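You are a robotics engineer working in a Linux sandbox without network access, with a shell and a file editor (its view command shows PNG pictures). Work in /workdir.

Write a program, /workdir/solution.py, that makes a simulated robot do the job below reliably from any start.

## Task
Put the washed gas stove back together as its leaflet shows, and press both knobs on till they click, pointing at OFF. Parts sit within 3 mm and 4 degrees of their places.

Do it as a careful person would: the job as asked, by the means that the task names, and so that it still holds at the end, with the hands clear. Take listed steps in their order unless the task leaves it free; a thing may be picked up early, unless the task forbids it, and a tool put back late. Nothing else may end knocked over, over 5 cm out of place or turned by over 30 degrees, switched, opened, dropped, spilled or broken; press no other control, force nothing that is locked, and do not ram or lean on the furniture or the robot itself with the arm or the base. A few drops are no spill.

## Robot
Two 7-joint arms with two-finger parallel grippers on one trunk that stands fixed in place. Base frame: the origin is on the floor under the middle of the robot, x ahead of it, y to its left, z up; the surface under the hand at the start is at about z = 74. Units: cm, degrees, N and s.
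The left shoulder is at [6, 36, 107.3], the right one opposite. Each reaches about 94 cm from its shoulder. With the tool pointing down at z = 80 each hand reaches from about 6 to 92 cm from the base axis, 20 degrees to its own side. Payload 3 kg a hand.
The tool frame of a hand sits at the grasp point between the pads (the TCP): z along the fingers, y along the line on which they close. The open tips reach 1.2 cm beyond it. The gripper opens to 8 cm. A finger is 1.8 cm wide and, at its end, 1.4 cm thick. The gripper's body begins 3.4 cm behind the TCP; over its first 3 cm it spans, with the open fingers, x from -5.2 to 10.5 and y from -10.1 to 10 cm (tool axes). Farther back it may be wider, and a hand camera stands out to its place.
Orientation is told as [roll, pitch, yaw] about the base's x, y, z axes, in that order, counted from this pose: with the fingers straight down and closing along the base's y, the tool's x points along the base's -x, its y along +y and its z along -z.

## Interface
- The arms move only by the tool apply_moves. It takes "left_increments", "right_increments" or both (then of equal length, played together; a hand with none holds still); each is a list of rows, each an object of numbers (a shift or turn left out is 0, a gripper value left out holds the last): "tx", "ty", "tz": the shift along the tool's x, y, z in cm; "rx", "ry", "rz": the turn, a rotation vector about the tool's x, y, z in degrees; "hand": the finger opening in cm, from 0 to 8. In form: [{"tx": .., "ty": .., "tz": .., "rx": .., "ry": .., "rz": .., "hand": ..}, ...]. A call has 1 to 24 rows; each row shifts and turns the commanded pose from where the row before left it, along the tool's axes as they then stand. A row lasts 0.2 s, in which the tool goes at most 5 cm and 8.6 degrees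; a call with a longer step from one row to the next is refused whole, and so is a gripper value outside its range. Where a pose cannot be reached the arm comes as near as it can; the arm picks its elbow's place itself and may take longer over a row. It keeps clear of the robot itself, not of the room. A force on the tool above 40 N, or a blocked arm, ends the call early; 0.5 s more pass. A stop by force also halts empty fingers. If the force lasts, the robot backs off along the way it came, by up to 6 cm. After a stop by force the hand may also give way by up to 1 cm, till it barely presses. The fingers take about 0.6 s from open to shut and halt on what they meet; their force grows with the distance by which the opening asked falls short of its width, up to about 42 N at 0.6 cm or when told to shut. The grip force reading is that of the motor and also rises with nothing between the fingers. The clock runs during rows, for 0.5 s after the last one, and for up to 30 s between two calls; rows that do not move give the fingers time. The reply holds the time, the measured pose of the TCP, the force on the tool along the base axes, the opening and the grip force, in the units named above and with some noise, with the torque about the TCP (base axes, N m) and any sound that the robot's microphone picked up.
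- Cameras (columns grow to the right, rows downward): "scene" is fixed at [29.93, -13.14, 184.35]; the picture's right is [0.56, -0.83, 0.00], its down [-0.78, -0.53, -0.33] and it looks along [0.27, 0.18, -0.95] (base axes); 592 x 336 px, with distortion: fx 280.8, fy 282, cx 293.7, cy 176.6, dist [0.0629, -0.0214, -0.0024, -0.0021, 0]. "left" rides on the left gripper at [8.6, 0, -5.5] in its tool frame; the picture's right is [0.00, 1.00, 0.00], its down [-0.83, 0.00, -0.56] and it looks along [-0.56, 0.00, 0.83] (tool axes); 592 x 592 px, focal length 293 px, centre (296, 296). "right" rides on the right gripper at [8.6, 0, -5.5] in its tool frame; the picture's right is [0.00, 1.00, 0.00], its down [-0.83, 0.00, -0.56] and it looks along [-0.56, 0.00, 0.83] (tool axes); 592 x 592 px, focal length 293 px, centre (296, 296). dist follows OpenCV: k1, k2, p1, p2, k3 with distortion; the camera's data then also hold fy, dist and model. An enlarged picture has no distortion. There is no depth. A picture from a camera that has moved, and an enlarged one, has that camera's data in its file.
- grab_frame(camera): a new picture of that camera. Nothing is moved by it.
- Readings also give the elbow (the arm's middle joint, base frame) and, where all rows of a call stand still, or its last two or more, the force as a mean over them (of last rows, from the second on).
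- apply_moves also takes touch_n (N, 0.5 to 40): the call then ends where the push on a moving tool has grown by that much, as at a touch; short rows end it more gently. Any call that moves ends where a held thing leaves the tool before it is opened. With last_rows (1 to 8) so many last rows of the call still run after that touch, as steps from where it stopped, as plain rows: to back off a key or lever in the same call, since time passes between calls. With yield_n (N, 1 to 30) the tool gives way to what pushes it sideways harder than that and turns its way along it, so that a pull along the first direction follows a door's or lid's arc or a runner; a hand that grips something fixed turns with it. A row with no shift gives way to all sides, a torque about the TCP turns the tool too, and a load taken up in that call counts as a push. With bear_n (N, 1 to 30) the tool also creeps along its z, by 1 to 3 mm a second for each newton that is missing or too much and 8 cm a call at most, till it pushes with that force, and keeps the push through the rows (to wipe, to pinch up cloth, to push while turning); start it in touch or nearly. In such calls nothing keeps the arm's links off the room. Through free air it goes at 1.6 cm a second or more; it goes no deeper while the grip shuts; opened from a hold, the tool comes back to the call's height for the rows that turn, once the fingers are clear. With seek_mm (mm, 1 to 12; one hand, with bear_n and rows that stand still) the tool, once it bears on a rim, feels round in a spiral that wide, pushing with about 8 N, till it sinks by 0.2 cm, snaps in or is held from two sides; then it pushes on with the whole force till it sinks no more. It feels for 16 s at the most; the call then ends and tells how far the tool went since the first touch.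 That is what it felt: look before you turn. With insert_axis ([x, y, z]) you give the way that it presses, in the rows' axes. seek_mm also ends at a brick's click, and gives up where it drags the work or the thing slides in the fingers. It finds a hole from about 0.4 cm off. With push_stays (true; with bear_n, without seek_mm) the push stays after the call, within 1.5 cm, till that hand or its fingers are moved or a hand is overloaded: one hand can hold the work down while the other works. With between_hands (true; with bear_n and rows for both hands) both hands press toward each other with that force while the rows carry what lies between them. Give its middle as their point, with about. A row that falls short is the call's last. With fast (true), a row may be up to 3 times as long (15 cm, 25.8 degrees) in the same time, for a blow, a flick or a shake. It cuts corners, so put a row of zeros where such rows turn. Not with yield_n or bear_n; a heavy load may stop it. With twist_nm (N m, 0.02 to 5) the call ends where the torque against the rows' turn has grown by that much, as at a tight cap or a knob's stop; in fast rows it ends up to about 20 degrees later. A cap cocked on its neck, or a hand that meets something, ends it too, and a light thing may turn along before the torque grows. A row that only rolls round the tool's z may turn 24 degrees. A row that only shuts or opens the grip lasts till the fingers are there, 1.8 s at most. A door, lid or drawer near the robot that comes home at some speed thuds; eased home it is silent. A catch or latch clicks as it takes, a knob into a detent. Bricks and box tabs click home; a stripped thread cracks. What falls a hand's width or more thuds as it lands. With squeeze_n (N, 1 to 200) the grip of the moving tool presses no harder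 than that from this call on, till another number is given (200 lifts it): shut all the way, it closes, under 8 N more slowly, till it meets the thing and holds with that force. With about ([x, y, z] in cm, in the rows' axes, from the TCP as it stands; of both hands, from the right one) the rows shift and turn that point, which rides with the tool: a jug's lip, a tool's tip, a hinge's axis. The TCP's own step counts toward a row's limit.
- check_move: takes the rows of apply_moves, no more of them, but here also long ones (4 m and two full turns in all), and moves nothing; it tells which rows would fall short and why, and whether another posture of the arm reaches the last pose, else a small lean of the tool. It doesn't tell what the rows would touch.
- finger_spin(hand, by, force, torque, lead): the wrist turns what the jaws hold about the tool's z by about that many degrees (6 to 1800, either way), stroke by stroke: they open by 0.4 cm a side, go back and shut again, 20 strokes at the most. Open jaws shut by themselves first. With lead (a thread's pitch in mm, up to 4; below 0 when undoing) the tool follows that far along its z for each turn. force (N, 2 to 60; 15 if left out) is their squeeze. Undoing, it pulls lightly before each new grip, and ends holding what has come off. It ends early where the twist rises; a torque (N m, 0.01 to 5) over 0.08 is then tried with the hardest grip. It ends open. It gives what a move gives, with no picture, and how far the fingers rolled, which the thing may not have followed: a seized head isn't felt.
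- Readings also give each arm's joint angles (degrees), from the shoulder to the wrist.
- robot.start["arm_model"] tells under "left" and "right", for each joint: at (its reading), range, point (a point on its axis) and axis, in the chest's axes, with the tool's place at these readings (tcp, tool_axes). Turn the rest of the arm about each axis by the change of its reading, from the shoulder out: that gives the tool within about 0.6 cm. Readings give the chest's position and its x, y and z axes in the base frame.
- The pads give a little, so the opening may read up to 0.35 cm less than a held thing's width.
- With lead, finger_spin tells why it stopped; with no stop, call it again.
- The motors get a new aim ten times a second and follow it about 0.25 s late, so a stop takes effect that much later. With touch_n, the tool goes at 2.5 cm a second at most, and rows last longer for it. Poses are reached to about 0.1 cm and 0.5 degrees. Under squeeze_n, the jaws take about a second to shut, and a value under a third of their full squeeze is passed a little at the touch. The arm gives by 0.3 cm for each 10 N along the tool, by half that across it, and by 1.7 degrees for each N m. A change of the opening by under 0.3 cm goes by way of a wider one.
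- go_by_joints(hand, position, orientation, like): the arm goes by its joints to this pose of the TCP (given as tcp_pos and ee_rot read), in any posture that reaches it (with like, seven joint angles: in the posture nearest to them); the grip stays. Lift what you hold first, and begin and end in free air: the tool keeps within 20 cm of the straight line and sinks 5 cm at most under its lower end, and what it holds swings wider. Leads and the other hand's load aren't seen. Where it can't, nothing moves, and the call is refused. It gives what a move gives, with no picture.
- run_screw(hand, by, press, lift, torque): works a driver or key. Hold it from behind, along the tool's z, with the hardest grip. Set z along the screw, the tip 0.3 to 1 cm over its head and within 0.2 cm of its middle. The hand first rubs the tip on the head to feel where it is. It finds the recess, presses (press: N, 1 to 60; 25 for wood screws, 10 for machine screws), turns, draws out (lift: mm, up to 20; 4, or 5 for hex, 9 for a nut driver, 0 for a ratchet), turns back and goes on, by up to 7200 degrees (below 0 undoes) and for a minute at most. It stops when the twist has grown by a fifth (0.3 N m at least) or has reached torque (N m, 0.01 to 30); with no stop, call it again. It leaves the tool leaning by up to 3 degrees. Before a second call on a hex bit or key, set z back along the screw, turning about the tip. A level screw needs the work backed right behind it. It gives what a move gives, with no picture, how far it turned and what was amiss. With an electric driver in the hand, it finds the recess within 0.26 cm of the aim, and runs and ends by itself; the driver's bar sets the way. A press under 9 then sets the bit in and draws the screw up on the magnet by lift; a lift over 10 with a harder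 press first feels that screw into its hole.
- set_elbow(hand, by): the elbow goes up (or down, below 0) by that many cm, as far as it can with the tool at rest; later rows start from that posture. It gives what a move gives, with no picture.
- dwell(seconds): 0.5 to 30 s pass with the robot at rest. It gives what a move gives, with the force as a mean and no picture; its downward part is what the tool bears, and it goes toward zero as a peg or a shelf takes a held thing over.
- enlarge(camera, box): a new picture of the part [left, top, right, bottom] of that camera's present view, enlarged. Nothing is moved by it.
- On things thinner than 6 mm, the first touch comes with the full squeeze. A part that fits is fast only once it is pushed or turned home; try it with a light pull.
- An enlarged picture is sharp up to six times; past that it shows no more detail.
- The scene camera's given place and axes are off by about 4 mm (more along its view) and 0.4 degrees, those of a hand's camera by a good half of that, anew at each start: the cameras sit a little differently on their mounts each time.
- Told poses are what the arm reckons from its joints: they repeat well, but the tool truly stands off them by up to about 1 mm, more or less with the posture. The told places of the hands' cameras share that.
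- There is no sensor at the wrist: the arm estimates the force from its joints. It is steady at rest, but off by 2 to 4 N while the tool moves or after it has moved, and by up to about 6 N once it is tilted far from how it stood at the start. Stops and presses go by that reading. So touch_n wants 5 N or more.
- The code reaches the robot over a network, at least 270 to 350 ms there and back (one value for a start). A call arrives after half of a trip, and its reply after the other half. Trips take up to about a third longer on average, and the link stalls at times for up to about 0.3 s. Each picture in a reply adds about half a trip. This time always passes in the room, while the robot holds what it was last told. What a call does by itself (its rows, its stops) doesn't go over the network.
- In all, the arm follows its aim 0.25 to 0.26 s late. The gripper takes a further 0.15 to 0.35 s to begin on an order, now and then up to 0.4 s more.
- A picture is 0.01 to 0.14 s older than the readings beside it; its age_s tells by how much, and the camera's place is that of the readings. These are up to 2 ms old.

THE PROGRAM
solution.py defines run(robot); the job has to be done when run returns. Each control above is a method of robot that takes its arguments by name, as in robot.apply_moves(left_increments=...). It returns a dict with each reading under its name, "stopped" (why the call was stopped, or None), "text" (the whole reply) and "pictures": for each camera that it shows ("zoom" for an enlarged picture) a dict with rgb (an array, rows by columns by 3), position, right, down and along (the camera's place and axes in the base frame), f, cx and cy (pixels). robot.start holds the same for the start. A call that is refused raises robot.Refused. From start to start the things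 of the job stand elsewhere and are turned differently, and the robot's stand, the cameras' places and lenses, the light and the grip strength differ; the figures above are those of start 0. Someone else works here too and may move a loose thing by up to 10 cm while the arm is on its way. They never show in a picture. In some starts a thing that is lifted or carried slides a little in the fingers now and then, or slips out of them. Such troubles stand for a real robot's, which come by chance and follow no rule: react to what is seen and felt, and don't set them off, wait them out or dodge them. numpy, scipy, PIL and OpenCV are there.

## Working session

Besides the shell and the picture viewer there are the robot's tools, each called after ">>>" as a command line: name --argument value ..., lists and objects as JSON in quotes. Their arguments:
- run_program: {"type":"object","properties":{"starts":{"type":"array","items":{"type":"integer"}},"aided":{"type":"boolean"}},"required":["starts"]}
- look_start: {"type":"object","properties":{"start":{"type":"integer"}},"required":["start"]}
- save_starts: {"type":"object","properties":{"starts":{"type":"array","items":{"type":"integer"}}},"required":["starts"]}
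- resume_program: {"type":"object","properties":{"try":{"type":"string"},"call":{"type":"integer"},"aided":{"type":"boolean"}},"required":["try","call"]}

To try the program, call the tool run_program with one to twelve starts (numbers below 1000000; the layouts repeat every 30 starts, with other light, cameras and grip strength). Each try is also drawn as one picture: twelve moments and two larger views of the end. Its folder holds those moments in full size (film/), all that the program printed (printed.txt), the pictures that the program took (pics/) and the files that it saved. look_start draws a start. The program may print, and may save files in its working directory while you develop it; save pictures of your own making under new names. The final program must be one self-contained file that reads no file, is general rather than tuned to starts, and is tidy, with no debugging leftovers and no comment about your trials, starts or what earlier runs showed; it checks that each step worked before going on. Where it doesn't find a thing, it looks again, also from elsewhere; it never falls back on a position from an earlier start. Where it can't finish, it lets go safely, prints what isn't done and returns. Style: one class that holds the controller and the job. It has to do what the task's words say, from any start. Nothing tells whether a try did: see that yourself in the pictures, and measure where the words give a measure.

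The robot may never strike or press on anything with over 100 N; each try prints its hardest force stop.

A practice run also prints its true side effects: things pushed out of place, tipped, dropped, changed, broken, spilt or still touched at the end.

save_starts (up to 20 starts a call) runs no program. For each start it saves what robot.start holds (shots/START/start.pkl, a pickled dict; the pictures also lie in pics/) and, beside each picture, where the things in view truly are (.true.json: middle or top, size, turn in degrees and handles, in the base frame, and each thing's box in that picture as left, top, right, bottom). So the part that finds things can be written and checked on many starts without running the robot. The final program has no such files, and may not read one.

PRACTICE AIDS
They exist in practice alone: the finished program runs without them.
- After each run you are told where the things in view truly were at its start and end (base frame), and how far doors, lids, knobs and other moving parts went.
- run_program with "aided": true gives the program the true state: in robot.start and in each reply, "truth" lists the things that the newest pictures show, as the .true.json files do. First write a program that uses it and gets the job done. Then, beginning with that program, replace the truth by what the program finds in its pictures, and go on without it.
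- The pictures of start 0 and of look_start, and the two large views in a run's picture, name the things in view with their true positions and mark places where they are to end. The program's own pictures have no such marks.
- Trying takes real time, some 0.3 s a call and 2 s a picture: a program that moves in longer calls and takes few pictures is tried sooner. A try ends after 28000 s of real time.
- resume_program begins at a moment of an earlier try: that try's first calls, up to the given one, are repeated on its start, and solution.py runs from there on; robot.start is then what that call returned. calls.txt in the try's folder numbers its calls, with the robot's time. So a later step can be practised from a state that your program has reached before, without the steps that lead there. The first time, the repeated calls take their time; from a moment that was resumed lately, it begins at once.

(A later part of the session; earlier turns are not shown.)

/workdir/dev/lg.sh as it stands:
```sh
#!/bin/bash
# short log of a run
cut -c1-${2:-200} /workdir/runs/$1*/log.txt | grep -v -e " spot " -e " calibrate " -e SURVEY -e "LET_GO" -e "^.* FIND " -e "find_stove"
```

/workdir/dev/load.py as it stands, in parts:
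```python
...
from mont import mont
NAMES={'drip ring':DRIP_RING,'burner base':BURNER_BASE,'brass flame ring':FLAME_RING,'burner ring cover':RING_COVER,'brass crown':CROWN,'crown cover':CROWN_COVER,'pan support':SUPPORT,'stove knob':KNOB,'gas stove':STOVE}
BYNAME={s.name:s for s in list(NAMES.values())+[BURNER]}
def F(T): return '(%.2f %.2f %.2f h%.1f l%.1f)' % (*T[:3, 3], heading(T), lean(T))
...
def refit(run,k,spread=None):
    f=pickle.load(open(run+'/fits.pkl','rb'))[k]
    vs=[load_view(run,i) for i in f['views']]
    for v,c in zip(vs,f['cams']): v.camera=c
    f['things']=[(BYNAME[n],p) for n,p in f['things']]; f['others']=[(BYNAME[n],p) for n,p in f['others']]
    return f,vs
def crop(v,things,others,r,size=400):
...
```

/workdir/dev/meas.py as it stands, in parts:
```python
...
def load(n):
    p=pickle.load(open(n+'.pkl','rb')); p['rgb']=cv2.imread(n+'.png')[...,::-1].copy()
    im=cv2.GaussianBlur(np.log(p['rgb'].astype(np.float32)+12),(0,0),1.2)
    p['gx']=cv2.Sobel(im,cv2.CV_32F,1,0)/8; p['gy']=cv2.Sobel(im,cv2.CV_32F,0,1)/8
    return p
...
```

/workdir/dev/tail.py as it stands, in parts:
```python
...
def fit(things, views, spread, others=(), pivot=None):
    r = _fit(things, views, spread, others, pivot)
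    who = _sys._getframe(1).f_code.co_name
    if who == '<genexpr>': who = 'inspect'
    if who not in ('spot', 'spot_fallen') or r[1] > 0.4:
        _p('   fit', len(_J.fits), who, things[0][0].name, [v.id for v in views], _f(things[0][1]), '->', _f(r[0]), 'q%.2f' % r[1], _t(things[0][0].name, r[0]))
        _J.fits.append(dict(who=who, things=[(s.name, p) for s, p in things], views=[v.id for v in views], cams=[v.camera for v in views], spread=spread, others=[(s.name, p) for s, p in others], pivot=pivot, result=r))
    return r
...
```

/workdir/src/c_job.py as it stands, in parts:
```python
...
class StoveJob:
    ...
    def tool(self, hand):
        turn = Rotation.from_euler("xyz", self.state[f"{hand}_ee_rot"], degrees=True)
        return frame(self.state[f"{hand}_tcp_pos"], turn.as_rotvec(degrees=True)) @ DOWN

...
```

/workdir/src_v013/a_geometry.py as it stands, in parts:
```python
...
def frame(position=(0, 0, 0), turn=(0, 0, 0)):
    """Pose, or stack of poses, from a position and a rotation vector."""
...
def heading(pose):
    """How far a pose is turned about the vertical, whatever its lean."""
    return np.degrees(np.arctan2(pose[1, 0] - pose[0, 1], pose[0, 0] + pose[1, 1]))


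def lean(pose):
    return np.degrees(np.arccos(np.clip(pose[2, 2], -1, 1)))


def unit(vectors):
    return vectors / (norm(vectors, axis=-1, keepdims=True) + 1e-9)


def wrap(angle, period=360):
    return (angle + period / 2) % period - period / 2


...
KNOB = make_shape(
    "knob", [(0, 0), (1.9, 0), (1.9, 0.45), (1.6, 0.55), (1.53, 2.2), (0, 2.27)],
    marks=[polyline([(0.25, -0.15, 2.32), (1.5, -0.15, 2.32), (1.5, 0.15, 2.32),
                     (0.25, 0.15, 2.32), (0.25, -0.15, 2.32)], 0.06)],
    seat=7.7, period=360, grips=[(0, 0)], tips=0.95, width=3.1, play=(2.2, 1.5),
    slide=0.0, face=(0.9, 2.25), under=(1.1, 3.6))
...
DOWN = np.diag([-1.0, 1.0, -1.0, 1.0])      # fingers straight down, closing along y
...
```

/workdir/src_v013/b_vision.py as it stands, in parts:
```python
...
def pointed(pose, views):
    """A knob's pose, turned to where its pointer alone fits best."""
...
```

```bash
cd /workdir && dev/lg.sh 015_start69 200 | sed -n '/^\[213 /,/FIT_PART pan/p' | grep -v -E "spot_fallen|inspect" | head -50
```

```text
[213 610s]   ! apply_moves stopped in row 12 (right hand): the held thing left the tool; the commanded pose is now the measured one heard thud [] [59.58, -22.76, 91.73] [-0.4, -0.2, -1.3] w 0.0
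[213 610s]   travel failed right (68.96 -0.32 89.76 h45.6 l0.2) (59.58 -22.76 91.73 h30.8 l0.4) [-14.6, 14.7, 28.6, 126.3, -11.1, 41.3, -9.2] 0.0005546970675010842
[213 610s] LINE_UP right pan support => [(5.20 0.09 4.74 h-44.6 l0.2) None] tool (59.58 -22.76 91.73 h30.8 l0.4) w 0.00 J [-15, 15, 29, 126, -11, 41, -9] cpu 0
[215 614s] PUT right pan support => [ 55.07 -25.37  87.01]  cpu 0
[215 614s] BRING pan support (0.00 0.00 7.50 h0.0 l0.0) => [right [[ 55.07 -25.37  87.01] [ 49.67 -36.78  74.  ]]]  cpu 16
[226 672s] LOOK_FOR pan support [ 55.07 -25.37  87.01] => (49.55 -36.24 74.03 h67.9 l0.1)  cpu 34
[226 672s] PLAN pan support (49.55 -36.24 74.03 h67.9 l0.1) => [right (3.68 -3.68 4.80 h-45.0 l0.0)]  cpu 0
[229 682s]    fit 66 take pan support [67] (49.55 -36.24 74.03 h67.9 l0.1) -> (49.52 -36.27 74.02 h67.9 l0.1) q0.70 TRUE [49.6, -36.3, 76.6] h-112 l0 foot 74.0
[232 690s] TAKE right pan support => (5.26 -0.01 4.75 h-45.1 l0.1)  cpu 0
[233 692s] PICK right pan support => None tool (54.32 -34.20 82.27 h22.7 l0.1) w 0.00 J [-18, 18, 18, 140, -14, 24, -10] cpu 0
[233 692s] BRING pan support (0.00 0.00 7.50 h0.0 l0.0) => [right [[ 49.55 -36.24  74.03]]]  cpu 34
[243 746s] LOOK_FOR pan support [ 49.55 -36.24  74.03] => (49.72 -36.09 74.02 h157.7 l0.1)  cpu 38
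[243 746s] PLAN pan support (49.72 -36.09 74.02 h157.7 l0.1) => [right (3.68 -3.68 4.80 h-45.0 l0.0)]  cpu 0
[246 756s]    fit 80 take pan support [73] (49.72 -36.09 74.02 h157.7 l0.1) -> (49.72 -36.12 74.02 h157.7 l0.1) q0.71 TRUE [49.7, -36.2, 76.6] h-112 l0 foot 74.0
[249 764s] TAKE right pan support => (5.20 0.12 4.78 h-44.9 l0.2)  cpu 0
[250 766s] PICK right pan support => (5.20 0.12 4.78 h-44.9 l0.2) tool (47.79 -31.26 82.26 h112.9 l0.2) w 0.58 J [-3, 10, 9, 152, -6, 18, -102] cpu 0
[252 772s]    fit 81 in_hand pan support [74] (65.31 -3.96 84.94 h90.3 l0.2) -> (65.27 -4.02 85.02 h90.6 l0.1) q0.53 TRUE [65.3, -4.0, 87.5] h-180 l0 foot 84.8
[252 772s]    fit 82 in_hand pan support [74] (65.31 -3.96 84.94 h90.3 l0.2) -> (65.27 -4.01 85.02 h90.6 l0.1) q0.54 TRUE [65.3, -4.0, 87.5] h-180 l0 foot 84.8
[252 772s]    held (65.27 -4.01 85.02 h90.6 l0.1) TRUE [65.3, -4.0, 87.5] h-180 l0 foot 84.8 change (-0.06 0.03 0.08 h0.3 l0.2)
[252 772s] LINE_UP right pan support => [(5.26 0.10 4.70 h-45.2 l0.4) [0.0 (65.27 -3.95 81.50 h90.2 l0.0) 0.0]] tool (69.04 -0.30 89.70 h45.4 l0.4) w 0.58 J [22, 43, 10, 82, -8, 56, -11] cpu 1
[254 779s] LOWER right pan support => True tool (69.04 -0.27 86.31 h44.9 l0.3) w 0.58 J [22, 46, 9, 82, -9, 53, -11] cpu 0
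[256 784s] PUT right pan support => [65.24 -3.94 81.62]  cpu 1
[256 784s] BRING pan support (0.00 0.00 7.50 h0.0 l0.0) => [right [[65.24 -3.94 81.62] [ 49.72 -36.09  74.02]]]  cpu 40
[260 790s]    fit 83 check pan support [75, 76] (65.27 -3.95 81.50 h0.2 l0.0) -> (65.29 -3.90 81.47 h0.1 l0.5) q0.70 TRUE [65.3, -4.0, 84.1] h-180 l0 foot 81.5
[260 790s] CHECK right pan support => (0.02 0.05 7.46 h-0.1 l0.5)  cpu 1
[260 790s] FIT_PART pan support (0.00 0.00 7.50 h0.0 l0.0) => False  cpu 91
```

```bash
cd /workdir && python3 - <<'EOF'
exec(open('/workdir/dev/load.py').read())
rows=[]
for run,k in (('runs/015_start63',96),('runs/013_start46',111),('runs/013_start40',98)):
    f,vs=refit(run,k); v=vs[0]
    prior=refit(run,k-1)[0]['things'][0][1]
    print(run,F(prior),F(f['result'][0]),f['result'][1], 'cam elev',np.degrees(np.arcsin(unit(v.camera[:3,3]-prior[:3,3])[2])))
    rows.append(np.hstack([crop(v,[(KNOB,prior)],[],2.8,440),crop(v,[(KNOB,f['result'][0])],[],2.8,440)]))
cv2.imwrite('dev/o.png',np.vstack(rows))
EOF
```

```text
runs/015_start63 (54.03 -14.60 85.13 h-0.1 l0.1) (54.07 -14.58 85.15 h1.7 l2.5) 0.6099466497664181 cam elev 62.375224048710486
runs/013_start46 (54.20 6.52 85.12 h0.1 l0.4) (54.25 6.39 85.14 h-2.3 l2.8) 0.7087291334635687 cam elev 62.234194413134894
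runs/013_start40 (59.10 11.57 85.00 h0.0 l0.1) (59.06 11.52 85.07 h-0.5 l1.4) 0.7822239425231372 cam elev 48.29936845111457
```

View /workdir/dev/o.png

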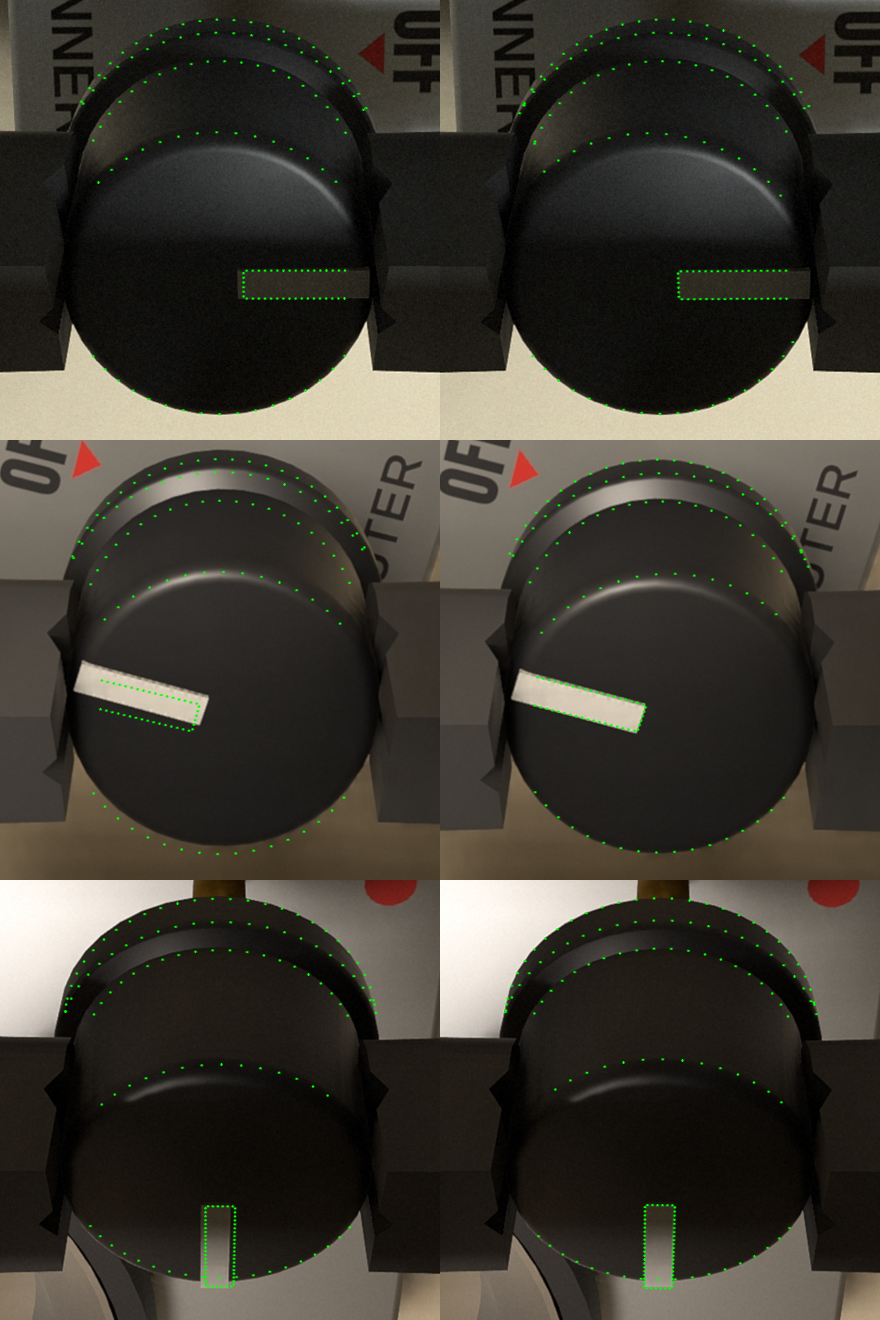

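```bash
cd /workdir && cat > dev/k3.py <<'EOF'
exec(open('/workdir/dev/load.py').read())
cv2.setNumThreads(1)
res=[]
for run in sorted(glob.glob('runs/01[1345]_start*'))[int(sys.argv[1])::2]:
    fs=pickle.load(open(run+'/fits.pkl','rb')); last=None
    for k,f in enumerate(fs):
        if f['who']=='take': last=k
        if f['who']=='in_hand' and f['things'][0][0]=='knob' and last is not None and f['pivot'] is not None:
            k2=next(i for i in range(k,len(fs)) if fs[i]['who']=='in_hand' and fs[i]['pivot'] is None)
            last=None
            f,vs=refit(run,k); f2,zs=refit(run,k2); tool=f['pivot']; prior=f['things'][0][1]; held=inv(tool)@prior
            if lean(prior)>8: continue
            t=min((t for t in zs[0].d['truth'] if t['name']=='stove knob'),key=lambda t:norm(np.subtract(t['centre'],prior[:3,3])))
            old=pointed(f2['result'][0],zs)
            pivot=tool@frame(turn=(0,np.degrees(np.arctan2(held[0,2],held[2,2])),0))
            p,a=fit([(KNOB,prior)],vs,(.25,.08,.25,0,4,4),f['others'],pivot)
            p,a2=fit([(KNOB,p)],zs,(.05,.05,.05,0,1,2),f['others'],pivot); p=pointed(p,zs)
            th=wrap(t['yaw']+90)
            print(run[5:],'tilt %2.0f turn %4.0f true h%2d l%d | old dh %4.1f l%.1f | new dh %4.1f l%.1f q%.2f %.2f | xy old %.2f new %.2f'%(lean(tool@DOWN),heading(tool@DOWN),th,t['tilt'],wrap(heading(old)-th),lean(old),wrap(heading(p)-th),lean(p),a,a2,norm((old@(0,0,1.1,1))[:2]-t['centre'][:2]),norm((p@(0,0,1.1,1))[:2]-t['centre'][:2])),flush=True)
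EOF
(timeout 560 python3 dev/k3.py 0 > /tmp/k0.txt & timeout 560 python3 dev/k3.py 1 > /tmp/k1.txt; wait); sort -k3,3n /tmp/k0.txt /tmp/k1.txt
```

```text
011_start15 tilt  0 turn    0 true h-1 l2 | old dh -0.0 l2.2 | new dh  0.0 l1.7 q0.76 0.75 | xy old 0.17 new 0.17
011_start15 tilt  0 turn -121 true h 1 l0 | old dh -0.8 l0.4 | new dh -0.3 l0.5 q0.74 0.77 | xy old 0.02 new 0.02
011_start16 tilt  0 turn -165 true h 0 l1 | old dh  0.4 l0.8 | new dh  0.4 l0.3 q0.77 0.69 | xy old 0.15 new 0.16
011_start17 tilt  0 turn  180 true h-2 l1 | old dh -0.6 l0.9 | new dh -0.6 l0.8 q0.74 0.72 | xy old 0.03 new 0.03
011_start18 tilt  0 turn -150 true h 1 l1 | old dh  0.7 l0.4 | new dh  0.7 l0.4 q0.76 0.76 | xy old 0.14 new 0.15
013_start19 tilt  0 turn    0 true h 1 l0 | old dh -0.1 l1.4 | new dh -0.1 l1.3 q0.77 0.78 | xy old 0.05 new 0.04
013_start38 tilt  0 turn  165 true h 0 l0 | old dh -0.3 l0.7 | new dh -0.3 l0.4 q0.72 0.67 | xy old 0.16 new 0.16
013_start40 tilt  0 turn   -0 true h 0 l1 | old dh -0.2 l0.4 | new dh -0.2 l0.4 q0.79 0.80 | xy old 0.07 new 0.07
013_start40 tilt  0 turn -180 true h-10 l2 | old dh  0.1 l2.4 | new dh  0.1 l2.4 q0.72 0.72 | xy old 0.09 new 0.09
013_start46 tilt  0 turn  180 true h 1 l0 | old dh -0.0 l1.0 | new dh -0.0 l1.0 q0.73 0.74 | xy old 0.12 new 0.12
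014_start45 tilt  0 turn    0 true h-1 l0 | old dh -0.6 l1.5 | new dh -0.6 l1.5 q0.69 0.75 | xy old 0.10 new 0.10
014_start60 tilt  0 turn    0 true h 1 l0 | old dh  0.0 l1.3 | new dh  0.0 l1.3 q0.73 0.79 | xy old 0.06 new 0.06
014_start64 tilt  0 turn  -15 true h 0 l1 | old dh  0.6 l1.5 | new dh  0.6 l1.5 q0.74 0.82 | xy old 0.09 new 0.09
014_start66 tilt  0 turn    0 true h-1 l0 | old dh -0.7 l1.2 | new dh -0.7 l1.2 q0.76 0.80 | xy old 0.18 new 0.18
014_start66 tilt  0 turn  -90 true h-1 l0 | old dh  0.9 l1.6 | new dh -0.2 l1.3 q0.72 0.76 | xy old 0.04 new 0.04
015_start62 tilt  0 turn  -15 true h-2 l0 | old dh  0.5 l0.7 | new dh  0.5 l0.7 q0.76 0.82 | xy old 0.00 new 0.00
015_start65 tilt  0 turn   -0 true h 1 l0 | old dh -0.6 l1.4 | new dh -0.6 l1.4 q0.76 0.81 | xy old 0.04 new 0.04
015_start65 tilt  0 turn -179 true h 0 l0 | old dh -0.1 l0.5 | new dh -0.1 l0.5 q0.78 0.75 | xy old 0.08 new 0.08
015_start67 tilt  0 turn  -14 true h 0 l0 | old dh  0.9 l1.6 | new dh  0.9 l1.6 q0.75 0.80 | xy old 0.06 new 0.06
015_start68 tilt  0 turn -180 true h 9 l0 | old dh  0.3 l1.2 | new dh -0.1 l0.5 q0.74 0.71 | xy old 0.11 new 0.15
015_start69 tilt  0 turn    0 true h 0 l0 | old dh -0.3 l1.2 | new dh -0.3 l1.2 q0.73 0.79 | xy old 0.01 new 0.01
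015_start69 tilt  0 turn -180 true h 5 l0 | old dh -0.3 l0.6 | new dh -0.3 l0.6 q0.78 0.75 | xy old 0.12 new 0.12
013_start38 tilt  1 turn -180 true h 0 l0 | old dh -0.1 l0.6 | new dh -0.1 l0.5 q0.77 0.71 | xy old 0.13 new 0.13
014_start61 tilt  1 turn -180 true h 0 l0 | old dh -0.1 l0.6 | new dh -0.1 l0.7 q0.75 0.70 | xy old 0.07 new 0.07
015_start67 tilt  1 turn -180 true h-1 l0 | old dh -0.3 l0.2 | new dh -0.3 l0.2 q0.80 0.77 | xy old 0.05 new 0.06
015_start68 tilt  1 turn -180 true h 0 l1 | old dh  0.0 l1.5 | new dh  0.0 l1.6 q0.73 0.71 | xy old 0.14 new 0.14
011_start14 tilt  8 turn   -0 true h 0 l1 | old dh -0.4 l0.2 | new dh -0.4 l0.2 q0.75 0.76 | xy old 0.08 new 0.08
011_start16 tilt  8 turn -179 true h 0 l1 | old dh -0.4 l0.8 | new dh -0.4 l0.7 q0.76 0.74 | xy old 0.14 new 0.15
011_start18 tilt  8 turn    0 true h 0 l1 | old dh -0.2 l0.2 | new dh -0.2 l0.3 q0.71 0.73 | xy old 0.13 new 0.13
013_start19 tilt  8 turn -180 true h 1 l0 | old dh -0.7 l1.3 | new dh -0.7 l1.2 q0.74 0.75 | xy old 0.04 new 0.04
013_start33 tilt  8 turn  -30 true h 1 l0 | old dh  0.5 l1.2 | new dh  0.4 l1.0 q0.70 0.73 | xy old 0.15 new 0.15
013_start40 tilt  8 turn    0 true h 0 l0 | old dh -0.4 l1.4 | new dh -0.4 l1.3 q0.70 0.77 | xy old 0.10 new 0.10
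014_start61 tilt  8 turn -165 true h-1 l0 | old dh  0.7 l1.3 | new dh  0.7 l1.5 q0.76 0.74 | xy old 0.08 new 0.09
014_start64 tilt  8 turn    0 true h 0 l0 | old dh  0.1 l1.6 | new dh  0.2 l1.6 q0.73 0.82 | xy old 0.05 new 0.05
015_start62 tilt  8 turn -165 true h 2 l0 | old dh  0.0 l1.2 | new dh  0.0 l1.2 q0.78 0.74 | xy old 0.03 new 0.03
015_start63 tilt  8 turn  -30 true h-2 l0 | old dh  0.7 l1.6 | new dh  0.5 l1.4 q0.74 0.71 | xy old 0.02 new 0.02
011_start13 tilt 16 turn -165 true h 0 l1 | old dh  0.7 l1.6 | new dh  0.7 l1.5 q0.73 0.66 | xy old 0.08 new 0.07
014_start45 tilt 16 turn   30 true h 3 l1 | old dh -3.0 l0.9 | new dh -3.0 l1.1 q0.75 0.71 | xy old 0.06 new 0.05
014_start60 tilt 16 turn -150 true h 2 l0 | old dh  0.6 l2.0 | new dh  0.4 l1.7 q0.75 0.68 | xy old 0.04 new 0.05
013_start33 tilt 24 turn  -75 true h 8 l0 | old dh  0.3 l2.2 | new dh -0.7 l1.2 q0.63 0.64 | xy old 0.18 new 0.19
013_start46 tilt 24 turn  105 true h-1 l0 | old dh -2.8 l2.8 | new dh -1.2 l0.2 q0.72 0.66 | xy old 0.01 new 0.02
015_start63 tilt 24 turn  -90 true h 0 l0 | old dh  1.8 l2.5 | new dh  0.4 l1.8 q0.67 0.52 | xy old 0.02 new 0.03
011_start13 tilt 32 turn -135 true h 1 l1 | old dh  0.3 l1.7 | new dh  0.0 l0.8 q0.74 0.70 | xy old 0.05 new 0.05
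```

```bash
cd /workdir && ls && wc -l src/* && cat build.sh && cat dev/tail.py && cat src/a_geometry.py
```

```text
build.sh
dev
pics
runs
shots
solution.py
src
src_v009
src_v010
src_v011
src_v013
start0
  346 src/a_geometry.py
  365 src/b_vision.py
  764 src/c_job.py
 1475 total
#!/bin/bash
cd /workdir
cat src/a_geometry.py src/b_vision.py src/c_job.py > solution.py
if [ -n "$1" ]; then cat dev/tail.py >> solution.py; fi
if [ "$1" = stage ]; then cat dev/stage.py >> solution.py; echo "MODE, RATE, SEED = '$2', $3, $4" >> solution.py; fi
python3 -c "import ast;ast.parse(open('solution.py').read())" && wc -l solution.py


# ======== development only
import pickle as _pk, time as _time, sys as _sys, traceback as _tb
_NAMES = {'drip ring': 'drip ring', 'burner base': 'burner base', 'flame ring': 'brass flame ring', 'ring cover': 'burner ring cover', 'crown': 'brass crown', 'crown cover': 'crown cover', 'pan support': 'pan support', 'knob': 'stove knob', 'stove': 'gas stove'}
_J = SimpleNamespace(job=None, calls=0, views=0, log=open('log.txt', 'w'), truth=[], fits=[])
def _p(*a):
    print('[%d %.0fs]' % (_J.calls, _J.job.state['t']), *a, file=_J.log, flush=True)
def _f(T):
    return '(%.2f %.2f %.2f h%.1f l%.1f)' % (*T[:3, 3], heading(T), lean(T))
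def _t(name, T=None):
    c = [t for t in _J.truth if t['name'] == _NAMES.get(name)]
    if T is not None: c = sorted(c, key=lambda t: norm(np.array(t['centre']) - T[:3, 3]))[:1]
    return ' '.join('TRUE %s h%d l%d foot %.1f' % (t['centre'], wrap(t['yaw'] + 90), t['tilt'], t['foot_top_z'][0]) for t in c)
cv2.setNumThreads(1)
_fit = fit
def fit(things, views, spread, others=(), pivot=None):
    r = _fit(things, views, spread, others, pivot)
    who = _sys._getframe(1).f_code.co_name
    if who == '<genexpr>': who = 'inspect'
    if who not in ('spot', 'spot_fallen') or r[1] > 0.4:
        _p('   fit', len(_J.fits), who, things[0][0].name, [v.id for v in views], _f(things[0][1]), '->', _f(r[0]), 'q%.2f' % r[1], _t(things[0][0].name, r[0]))
        _J.fits.append(dict(who=who, things=[(s.name, p) for s, p in things], views=[v.id for v in views], cams=[v.camera for v in views], spread=spread, others=[(s.name, p) for s, p in others], pivot=pivot, result=r))
    return r
_mv = make_view
def make_view(picture, mount, tool, width):
    v = _mv(picture, mount, tool, width); v.id = _J.views; _J.views += 1; _J.last = v
    _pk.dump(dict(picture={k: x for k, x in picture.items() if k != 'rgb'}, mount=mount, tool=tool, width=width, truth=_J.truth, call=_J.calls), open('v%03d.pkl' % v.id, 'wb'))
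    return v
class Dev(StoveJob):
    def act(self, control, **k):
        before = self.state
        r = super().act(control, **k); _J.calls += 1
        if 'truth' in r: _J.truth = r['truth']
        if control == 'go_by_joints': _p('  JOINTS', k['hand'], before[k['hand'] + '_joint angles'], '->', r[k['hand'] + '_joint angles'], r[k['hand'] + '_tcp_pos'])
        if r.get('stopped') or r.get('heard') or 'short' in r['text']:
            h = 'left' if 'left_increments' in k else 'right'
            _p('  !', control, (r.get('stopped') or '')[:110], 'heard', r.get('heard'), [l[:160] for l in r['text'].split('\n') if 'short' in l], r.get(h + '_tcp_pos'), r.get(h + '_ft_force'), 'w', r.get(h + '_width'))
        return r
    def travel(self, hand, goal, width=None, load=None):
        r = super().travel(hand, goal, width, load)
        if not r: _p('  travel failed', hand, _f(goal @ DOWN), _f(self.tool(hand) @ DOWN), self.state[hand + '_joint angles'], self.strain(hand, goal))
        return r
    def in_hand(self, hand, part, held):
        r = super().in_hand(hand, part, held)
        _p('   held', _f(self.tool(hand) @ r), _t(part.name, self.tool(hand) @ r), 'change', _f(inv(held) @ r))
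        return r
def _wrap(name):
    def f(self, *a, **k):
        t0 = _time.process_time()
        r = getattr(StoveJob, name)(self, *a, **k)
        def s(x):
            if isinstance(x, np.ndarray) and x.shape == (4, 4): return _f(x if x[2, 2] > 0 else x @ DOWN)
            if isinstance(x, SimpleNamespace): return getattr(x, 'name', 'view')
            if isinstance(x, (tuple, list)): return '[' + ' '.join(s(y) for y in x) + ']'
            if isinstance(x, (float, np.ndarray)): return str(np.round(x, 2))
            return str(x)
        extra = ''
        if a and isinstance(a[0], str) and a[0] in SIDE and name in ('pick', 'lower', 'line_up', 'let_go'):
            extra = 'tool %s w %.2f J %s' % (_f(self.tool(a[0]) @ DOWN), self.width(a[0]), np.round(self.state[a[0] + '_joint angles']).astype(int).tolist())
        if name == 'find_table_ends': extra = str(self.table_ends)
        if name == 'calibrate': extra = '%s mount %s %s' % (_f(self.stove[a[0]]), self.mount[a[0]][:3, 3].round(2), rotation_of(self.mount[a[0]]).round(2))
        _p(name.upper(), *[s(x) for x in a[:2]], '=>', s(r), extra, 'cpu %.0f' % (_time.process_time() - t0))
        return r
    setattr(Dev, name, f)
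for _n in ('find_stove', 'calibrate', 'find', 'look_for', 'survey', 'plan', 'pick', 'line_up', 'lower', 'let_go', 'check', 'fit_part', 'put', 'turn_over', 'take', 'bring', 'find_table_ends', 'mind_crown_cover', 'draw_in', 'put_down'):
    if hasattr(StoveJob, _n): _wrap(_n)
def run(robot):
    _J.job = Dev(robot)
    try:
        _J.job.run()
    finally:
        import resource; _p('memory', resource.getrusage(0).ru_maxrss // 1000, 'cpu', _time.process_time())
        _pk.dump(_J.fits, open('fits.pkl', 'wb'))
        _pk.dump({k: getattr(_J.job, k) for k in ('mount', 'stove', 'clutter', 'shoulder')}, open('job.pkl', 'wb'))
"""Puts the gas stove together as its leaflet shows and presses both knobs on at OFF.

Things are found by fitting their known edges to the pictures of the hand cameras.
Poses are 4 x 4 matrices in the base frame; units are cm, degrees and N.
"""
import contextlib
import itertools
from types import SimpleNamespace

import cv2
import numpy as np
from numpy.linalg import inv, norm
from scipy.ndimage import binary_erosion, median_filter
from scipy.optimize import least_squares
from scipy.spatial import cKDTree
from scipy.spatial.transform import Rotation


# ---------------------------------------------------------------- geometry

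def frame(position=(0, 0, 0), turn=(0, 0, 0)):
    """Pose, or stack of poses, from a position and a rotation vector."""
    position, turn = np.broadcast_arrays(np.array(position, float), np.array(turn, float))
    pose = np.zeros(position.shape[:-1] + (4, 4))
    rotation = Rotation.from_rotvec(np.array(turn).reshape(-1, 3), degrees=True).as_matrix()
    pose[..., :3, :3] = rotation.reshape(pose.shape[:-2] + (3, 3))
    pose[..., :3, 3] = position
    pose[..., 3, 3] = 1
    return pose


def spin(angle):
    return frame(turn=np.multiply.outer(angle, (0, 0, 1)))


def raised(pose, height):
    return frame((0, 0, height)) @ pose


def moved(pose, points):
    return points @ np.swapaxes(pose[..., :3, :3], -1, -2) + pose[..., None, :3, 3]


def rotation_of(pose):
    return Rotation.from_matrix(pose[:3, :3]).as_rotvec(degrees=True)


def heading(pose):
    """How far a pose is turned about the vertical, whatever its lean."""
    return np.degrees(np.arctan2(pose[1, 0] - pose[0, 1], pose[0, 0] + pose[1, 1]))


def lean(pose):
    return np.degrees(np.arccos(np.clip(pose[2, 2], -1, 1)))


def unit(vectors):
    return vectors / (norm(vectors, axis=-1, keepdims=True) + 1e-9)


def wrap(angle, period=360):
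    return (angle + period / 2) % period - period / 2


def grid(*axes):
    return np.stack(np.meshgrid(*axes, indexing="ij"), -1).reshape(-1, len(axes))


def box_points(low, high, step):
    """Points on the surface of a box."""
    points = grid(*[np.linspace(a, b, int(abs(b - a) / step) + 2) for a, b in zip(low, high)])
    return points[(np.isclose(points, low) | np.isclose(points, high)).any(1)]


def box_distance(points, low, high):
    beyond = np.maximum(np.subtract(low, points), points - high)
    return norm(np.maximum(beyond, 0), axis=-1) + np.minimum(beyond.max(-1), 0)


def circle(radius, z, x=0.0, y=0.0, count=None):
    """An edge, as rows of a point and the edge's direction there."""
    angle = np.linspace(0, 2 * np.pi, count or int(12 + 30 * radius ** 0.7), endpoint=False)
    cos, sin = np.cos(angle), np.sin(angle)
    return np.stack([x + radius * cos, y + radius * sin, z + 0 * cos, -sin, cos, 0 * cos], 1)


def polyline(corners, step=0.25):
    """Straight edges, in the same form as circle()."""
    rows = []
    for a, b in itertools.pairwise(np.array(corners, float)):
        length = norm(b - a)
        count = int(length / step) + 1
        rows += [np.r_[a + (b - a) * (i + 0.5) / count, (b - a) / length] for i in range(count)]
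    return np.array(rows)


def thinned(rows, count):
    return rows[np.linspace(0, len(rows) - 1, min(count, len(rows))).astype(int)]


# ---------------------------------------------------------------- the things of the job

CELL, BORDER = 0.025, 3.0       # the raster on which distances to a profile are stored


def variant(thing, **changes):
    return SimpleNamespace(**{**vars(thing), **changes})


def make_shape(name, profile, marks=(), bars=(), bounds=None, **facts):
    """A solid turned from a (radius, height) profile, cut to `bounds`, with boxes added."""
    profile = np.array(profile, float)
    size = ((profile.max(0) + 2 * BORDER) / CELL).astype(int)
    solid = np.zeros(size[::-1], np.uint8)
    outline = np.where(profile == 0, (-BORDER, 0), profile)
    cv2.fillPoly(solid, [np.round((outline + BORDER) / CELL).astype(np.int32)], 1)
    field = CELL * (cv2.distanceTransform(1 - solid, cv2.DIST_L2, 5)
                    - cv2.distanceTransform(solid, cv2.DIST_L2, 5))
    limit = np.inf if bounds is None else bounds[1][0]
    edges = np.vstack([circle(r, z) for r, z in profile if 0 < r < limit] + list(marks))
    walls = [(a, b) for a, b in itertools.pairwise(profile)
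             if b[1] - a[1] > 0.35 and abs(b[0] - a[0]) < 0.15 and a[0] < limit]
    section = polyline([(r, 0, z) for r, z in [*profile, profile[0]]], 1.0)
    skin = np.vstack([edges] + [circle(r, z) for r, _, z, *_ in section if 0 < r < limit])
    shape = SimpleNamespace(
        name=name, field=field, bars=bars, bounds=bounds, edges=edges, marks=marks, walls=walls,
        radius=norm(edges[:, :2], axis=1).max(), height=edges[:, 2].max(),
        skin=thinned(skin, 300)[:, :3], side=np.eye(4), angles=range(0, 360, 15), brass=False,
        under=None)
    return variant(shape, **facts)


def distance_to(shape, pose, points):
    """Distance from points to a solid, negative inside it."""
    local = moved(inv(pose), points)
    cell = (np.stack([local[..., 2], np.hypot(local[..., 0], local[..., 1])], -1) + BORDER) / CELL
    held = np.clip(cell, 0, np.array(shape.field.shape) - 1)
    index = np.round(held).astype(int)
    distance = shape.field[index[..., 0], index[..., 1]] + CELL * norm(cell - held, axis=-1)
    if shape.bounds is not None:
        distance = np.maximum(distance, box_distance(local, *shape.bounds))
    for angle, low, high in shape.bars:
        distance = np.minimum(distance, box_distance(local @ spin(angle)[:3, :3], low, high))
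    return distance


def clearance(points, solids, floor):
    """Distance from points to the nearest of the solids and the level on which they stand."""
    gap = points[..., 2] - floor
    for shape, pose in solids:
        near = points[..., 2] < pose[2, 3] + shape.height + 2
        gap[~near] = np.minimum(gap[~near], 2)
        gap[near] = np.minimum(gap[near], distance_to(shape, pose, points[near]))
    return gap


def surface_heights(places, solids, floor):
    """The height of the highest surface at each (x, y)."""
    points = np.c_[places, np.full(len(places), floor + 14)]
    falling = np.ones(len(points), bool)
    while falling.any():
        gap = clearance(points[falling], solids, floor)
        points[falling, 2] -= np.clip(gap, 0.1, 1) * (gap > 0.02)
        falling[falling] = gap > 0.02
    return points[:, 2]


def upside_down(shape, pose):
    return pose @ frame((0, 0, shape.height), (180, 0, 0))


def turned_edges(edges, pose):
    return np.hstack([moved(pose, edges[:, :3]), edges[:, 3:] @ pose[:3, :3].T])


# The stove's frame lies on the table under the burner; its x points to the back, as OFF does.
SPINDLES = [(-11.25, 10.6), (-11.25, -10.6)]
STOVE_PROFILE = [(0, 0), (22, 0), (22, 7.5), (7.58, 7.5), (7.4, 6.0), (3.4, 6.0), (3.4, 6.6),
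                 (1.5, 6.6), (1.5, 8.9), (1.2, 9.2), (0.9, 9.2), (0.9, 8.7), (0, 8.7)]
STOVE_BOUNDS = ((-14.8, -14.5, 0), (11.2, 14.5, 10))
BURNER = make_shape("burner", STOVE_PROFILE, bounds=STOVE_BOUNDS)
STOVE = make_shape(
    "stove", STOVE_PROFILE, bounds=STOVE_BOUNDS,
    bars=[(0, (x - 0.3, y - 0.3, 7), (x + 0.3, y + 0.3, 8.85)) for x, y in SPINDLES],
    marks=[polyline([(-14.75, -14.45, 7.5), (11.15, -14.45, 7.5), (11.15, 14.45, 7.5),
                     (-14.75, 14.45, 7.5), (-14.75, -14.45, 7.5)], 1.0)]
    + [edge for x, y in SPINDLES for edge in (
        circle(0.28, 8.9, x, y), circle(0.42, 7.53, x + 0.2, y + 2.74),
        circle(0.25, 7.53, x - 1.68, y + 2.17),
        polyline([(x + 2.03, y, 7.53), (x + 2.46, y + 0.35, 7.53), (x + 2.46, y - 0.35, 7.53),
                  (x + 2.03, y, 7.53)], 0.15))])

SUPPORT_ARMS = (45, 135, 225, 315)
SUPPORT_ARM = [(10, 0), (10, 5.2), (4, 5.2), (4, 4.1), (9.1, 4.1), (9.1, 0.95)]

# seat: height of the part's foot over the table once it is in place;  period: the turn after
# which it looks the same (0 for a round part);  grips: where the TCP goes, seen from above, with
# the fingers closing along y;  tips: the fingertips' height over the foot;  width: the opening
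# on the part;  play: how much wider the fingers come and go;  slide: how far it may slide home
# by itself where the fingers cannot follow;  face: radius and height of a ring of its own colour;
# under: for a part that can be tipped back onto its foot, tips and width when it is taken there.
DRIP_RING = make_shape(
    "drip ring",
    [(4.75, 0), (6.6, 0), (7.4, 1.25), (8.6, 1.25), (8.6, 2.0), (8.35, 2.0), (8.35, 1.45),
     (7.2, 1.45), (6.5, 0.2), (4.95, 0.2), (4.95, 1.7), (4.75, 1.7)],
    seat=6.2, period=0, grips=[(0, 4.78), (0, -4.78)], tips=0.85, width=0.3, play=(0.6, 0.5),
    slide=0.5, face=(7.8, 1.45))
BURNER_BASE = make_shape(
    "burner base", [(1.6, 0), (4.4, 0), (4.4, 2.2), (4.0, 2.2), (4.0, 0.8), (1.6, 0.8)],
    seat=6.6, period=0, grips=[(0, 4.15), (0, -4.15)], tips=1.1, width=0.4, play=(1.2, 0.7),
    slide=0.6, face=(2.8, 0.8))
FLAME_RING = make_shape(
    "flame ring",
    [(3.1, 0), (3.85, 0), (3.85, 0.5), (4.6, 0.5), (4.6, 1.7), (4.5, 1.8), (3.1, 1.8)],
    seat=8.3, period=0, grips=[(0, 3.8), (0, -3.8)], tips=0.8, width=1.58, play=(1.2, 0.45),
    slide=0.25, face=(3.8, 1.8), brass=True)
RING_COVER = make_shape(
    "ring cover",
    [(2.5, 0), (2.95, 0), (2.95, 0.5), (4.8, 0.5), (4.8, 0.9), (4.6, 1.1), (2.6, 1.1), (2.5, 0.97)],
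    seat=9.6, period=0, grips=[(0, 3.58), (0, -3.58)], tips=0.2, width=2.36, play=(1.1, 0.6),
    slide=0.25, face=(3.6, 1.1))
CROWN = make_shape(
    "crown", [(1.6, 0), (2.05, 0), (2.05, 3.4), (1.6, 3.4)],
    seat=7.4, period=0, grips=[(0, 0)], tips=2.4, width=4.03, play=(1.6, 0.6),
    slide=1.3, face=(1.82, 1.7), under=(2.0, 4.03), brass=True)
CROWN_COVER = make_shape(
    "crown cover", [(0, 0), (1.5, 0), (1.5, 0.7), (2.2, 0.7), (2.2, 1.3), (2.0, 1.5), (0, 1.5)],
    seat=10.1, period=0, grips=[(0, 0)], tips=0.45, width=4.28, play=(1.5, 0.8),
    slide=0.4, face=(1.2, 1.5))
SUPPORT = make_shape(
    "pan support", [(8.75, 0.1), (9.35, 0.1), (9.35, 0.95), (8.75, 0.95)],
    bars=[(angle, low, high) for angle in SUPPORT_ARMS for low, high in (
        ((4, -0.3, 4.1), (10, 0.3, 5.2)), ((9.1, -0.3, 0), (10, 0.3, 5.2)))],
    marks=[turned_edges(polyline([(r, side, z) for r, z in SUPPORT_ARM], 0.4), spin(angle))
           for angle in SUPPORT_ARMS for side in (-0.3, 0.3)],
    seat=7.5, period=90, grips=[(5.2, 0), (-5.2, 0)], tips=3.6, width=0.6, play=(2.0, 1.2),
    slide=0.3, face=(9.05, 0.95), angles=SUPPORT_ARMS)
KNOB = make_shape(
    "knob", [(0, 0), (1.9, 0), (1.9, 0.45), (1.6, 0.55), (1.53, 2.2), (0, 2.27)],
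    marks=[polyline([(0.25, -0.15, 2.32), (1.5, -0.15, 2.32), (1.5, 0.15, 2.32),
                     (0.25, 0.15, 2.32), (0.25, -0.15, 2.32)], 0.06)],
    seat=7.7, period=360, grips=[(0, 0)], tips=0.95, width=3.1, play=(2.2, 1.5),
    slide=0.0, face=(0.9, 2.25), under=(1.1, 3.6))
POINTER = variant(KNOB, edges=KNOB.marks[0], walls=[])
CROWN_PORTS = circle(2.07, 2.85, count=240)[:, :3]

# The leaflet's steps: each part with its place in the stove's frame.
STEPS = [(part, frame((0, 0, part.seat))) for part in (
    DRIP_RING, BURNER_BASE, FLAME_RING, RING_COVER, CROWN, CROWN_COVER, SUPPORT)]
STEPS += [(KNOB, frame((x, y, KNOB.seat))) for x, y in SPINDLES]


# ---------------------------------------------------------------- the hand

DOWN = np.diag([-1.0, 1.0, -1.0, 1.0])      # fingers straight down, closing along y
CAMERA = np.array([[0, -0.828, -0.561, 8.6], [1, 0, 0, 0], [0, -0.561, 0.828, -5.5], [0, 0, 0, 1]])
BODY_BOXES = [((-2.1, -10.2, -11), (2.1, 10.2, -3.4)), ((7, -1.7, -9.3), (10.7, 1.7, -4.8)),
              ((-5.3, -4.5, -9.2), (-2, 4.5, -5.4)), ((-4.5, -4.5, -27), (4.5, 4.5, -11))]
BODY_POINTS = np.vstack([box_points(low, high, 1.8) for low, high in BODY_BOXES])


def backed(tool, distance):
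    """The tool drawn back as nearly straight up as the pads can slide on what is between them."""
    closing = tool[:3, 1]
    return frame(distance * unit((0, 0, 1) - closing[2] * closing)) @ tool


def from_below(part):
    """The part, with the facts that count when it is taken by its underside."""
    tips, width = part.under
    return variant(part, side=upside_down(part, np.eye(4)), tips=tips, width=width)


def grasps(part, most_tilt):
    """(tilt, tool pose in the part's frame) for each way to take hold of the part."""
    found = []
    for (x, y), tilt in itertools.product(part.grips, range(-most_tilt, most_tilt + 1, 8)):
        slope = np.radians(abs(tilt))
        height = part.tips + 1.2 * np.cos(slope) + 0.7 * np.sin(slope)
        tools = part.side @ spin(part.angles) @ frame((x, y, height), (0, tilt, 0)) @ DOWN
        if distance_to(part, np.eye(4), moved(tools[0], BODY_POINTS)).min() > 0.6:
            found += [(tilt, tool) for tool in tools]
    return found


def finger_sections(width, side):
    """Corners of one finger's cross-sections, from its tip back to the gripper's body."""
    return np.array([[(x, side * (width / 2 + y), z) for x in (-half, half) for y in (near, far)]
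                     for z, half, near, far in ((1.2, 0.7, 0, 1.4), (0.95, 0.9, 0, 1.4),
                                                (-0.7, 0.9, 0, 1.5), (-2.0, 1.05, 1.5, 2.6),
                                                (-3.4, 1.05, 1.5, 2.6))])


def hand_points(width):
    """Points on the hand in the tool frame, and the room that each should keep round it."""
    corners = np.concatenate([finger_sections(width, side) for side in (-1, 1)])
    share = grid(np.linspace(0, 1, 3), np.linspace(0, 1, 7))
    blend = np.stack([(1 - share[:, 0]) * (1 - share[:, 1]), (1 - share[:, 0]) * share[:, 1],
                      share[:, 0] * (1 - share[:, 1]), share[:, 0] * share[:, 1]], 1)
    fingers = (blend @ corners).reshape(-1, 3)
    room = np.r_[np.where(fingers[:, 2] > 0, 0.0, 0.3), np.full(len(BODY_POINTS), 1.2)]
    return np.vstack([fingers, BODY_POINTS]), room


def laid_down(part, held):
    """The most nearly upright pose in which a part that lies as `held` in the tool can touch a
    level while the hand stays clear of it. Let go there, the part topples toward its foot."""
    most = 120 if part.under else 12
    angles = sorted(range(-most, most + 1, 3), key=abs)
    poses = frame(turn=np.outer(angles, unit(held[1, :3] * (1, 1, 0))))
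    poses[:, 2, 3] = -moved(poses, part.skin)[..., 2].min(1)
    points, room = hand_points(part.width + part.play[1])
    tools = poses @ inv(held)
    clear = (moved(tools, points)[..., 2] > room - 0.2).all(1) & (tools[:, 2, 2] < -0.2)
    return poses[clear.argmax()]


# ---------------------------------------------------------------- the arms

SIDE = {"left": 1, "right": -1}
OTHER = {"left": "right", "right": "left"}
UPPER_ARM, FOREARM, WRIST_OFFSET, HAND_LENGTH = 32.66, 39.27, 8.8, 20.7


def strain(shoulder, side, poses):
    """How awkward tool poses are for an arm with its elbow up; infinite where out of reach."""
    axis, ahead = poses[..., :3, 2], -poses[..., :3, 0]
    flange = poses[..., :3, 3] - HAND_LENGTH * axis - shoulder
    out = unit(flange * (1, 1, 0))
    forearm = out
    for _ in range(3):
        offset = unit(forearm - axis * (forearm * axis).sum(-1, keepdims=True))
        wrist = flange - WRIST_OFFSET * offset
        span = norm(wrist, axis=-1)
        fold = np.clip((span ** 2 + FOREARM ** 2 - UPPER_ARM ** 2) / (2 * span * FOREARM), -1, 1)
        slope = (np.arcsin(wrist[..., 2] / span) - np.arccos(fold) - np.radians(12))[..., None]
        forearm = np.cos(slope) * unit(wrist * (1, 1, 0)) + np.sin(slope) * (0, 0, 1)
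    bend = np.degrees(np.arccos(np.clip((forearm * axis).sum(-1), -1, 1)))
    roll = side * np.degrees(np.arctan2((np.cross(ahead, offset) * axis).sum(-1),
                                        (ahead * offset).sum(-1)))
    roll = abs(wrap(roll + 45))
    across = np.maximum(-side * poses[..., 1, 3] - 10, 0)
    possible = ((span > 28) & (span < 71.7) & (roll < 150) & (bend > 12) & (across < 22)
                & ((offset * out).sum(-1) > 0.3))
    cost = 1.5 * (np.maximum(span - 67.5, 0) / 4) ** 3 + 0.4 * (roll / 150) ** 4 + 0.03 * across
    return np.where(possible, cost, np.inf)
```

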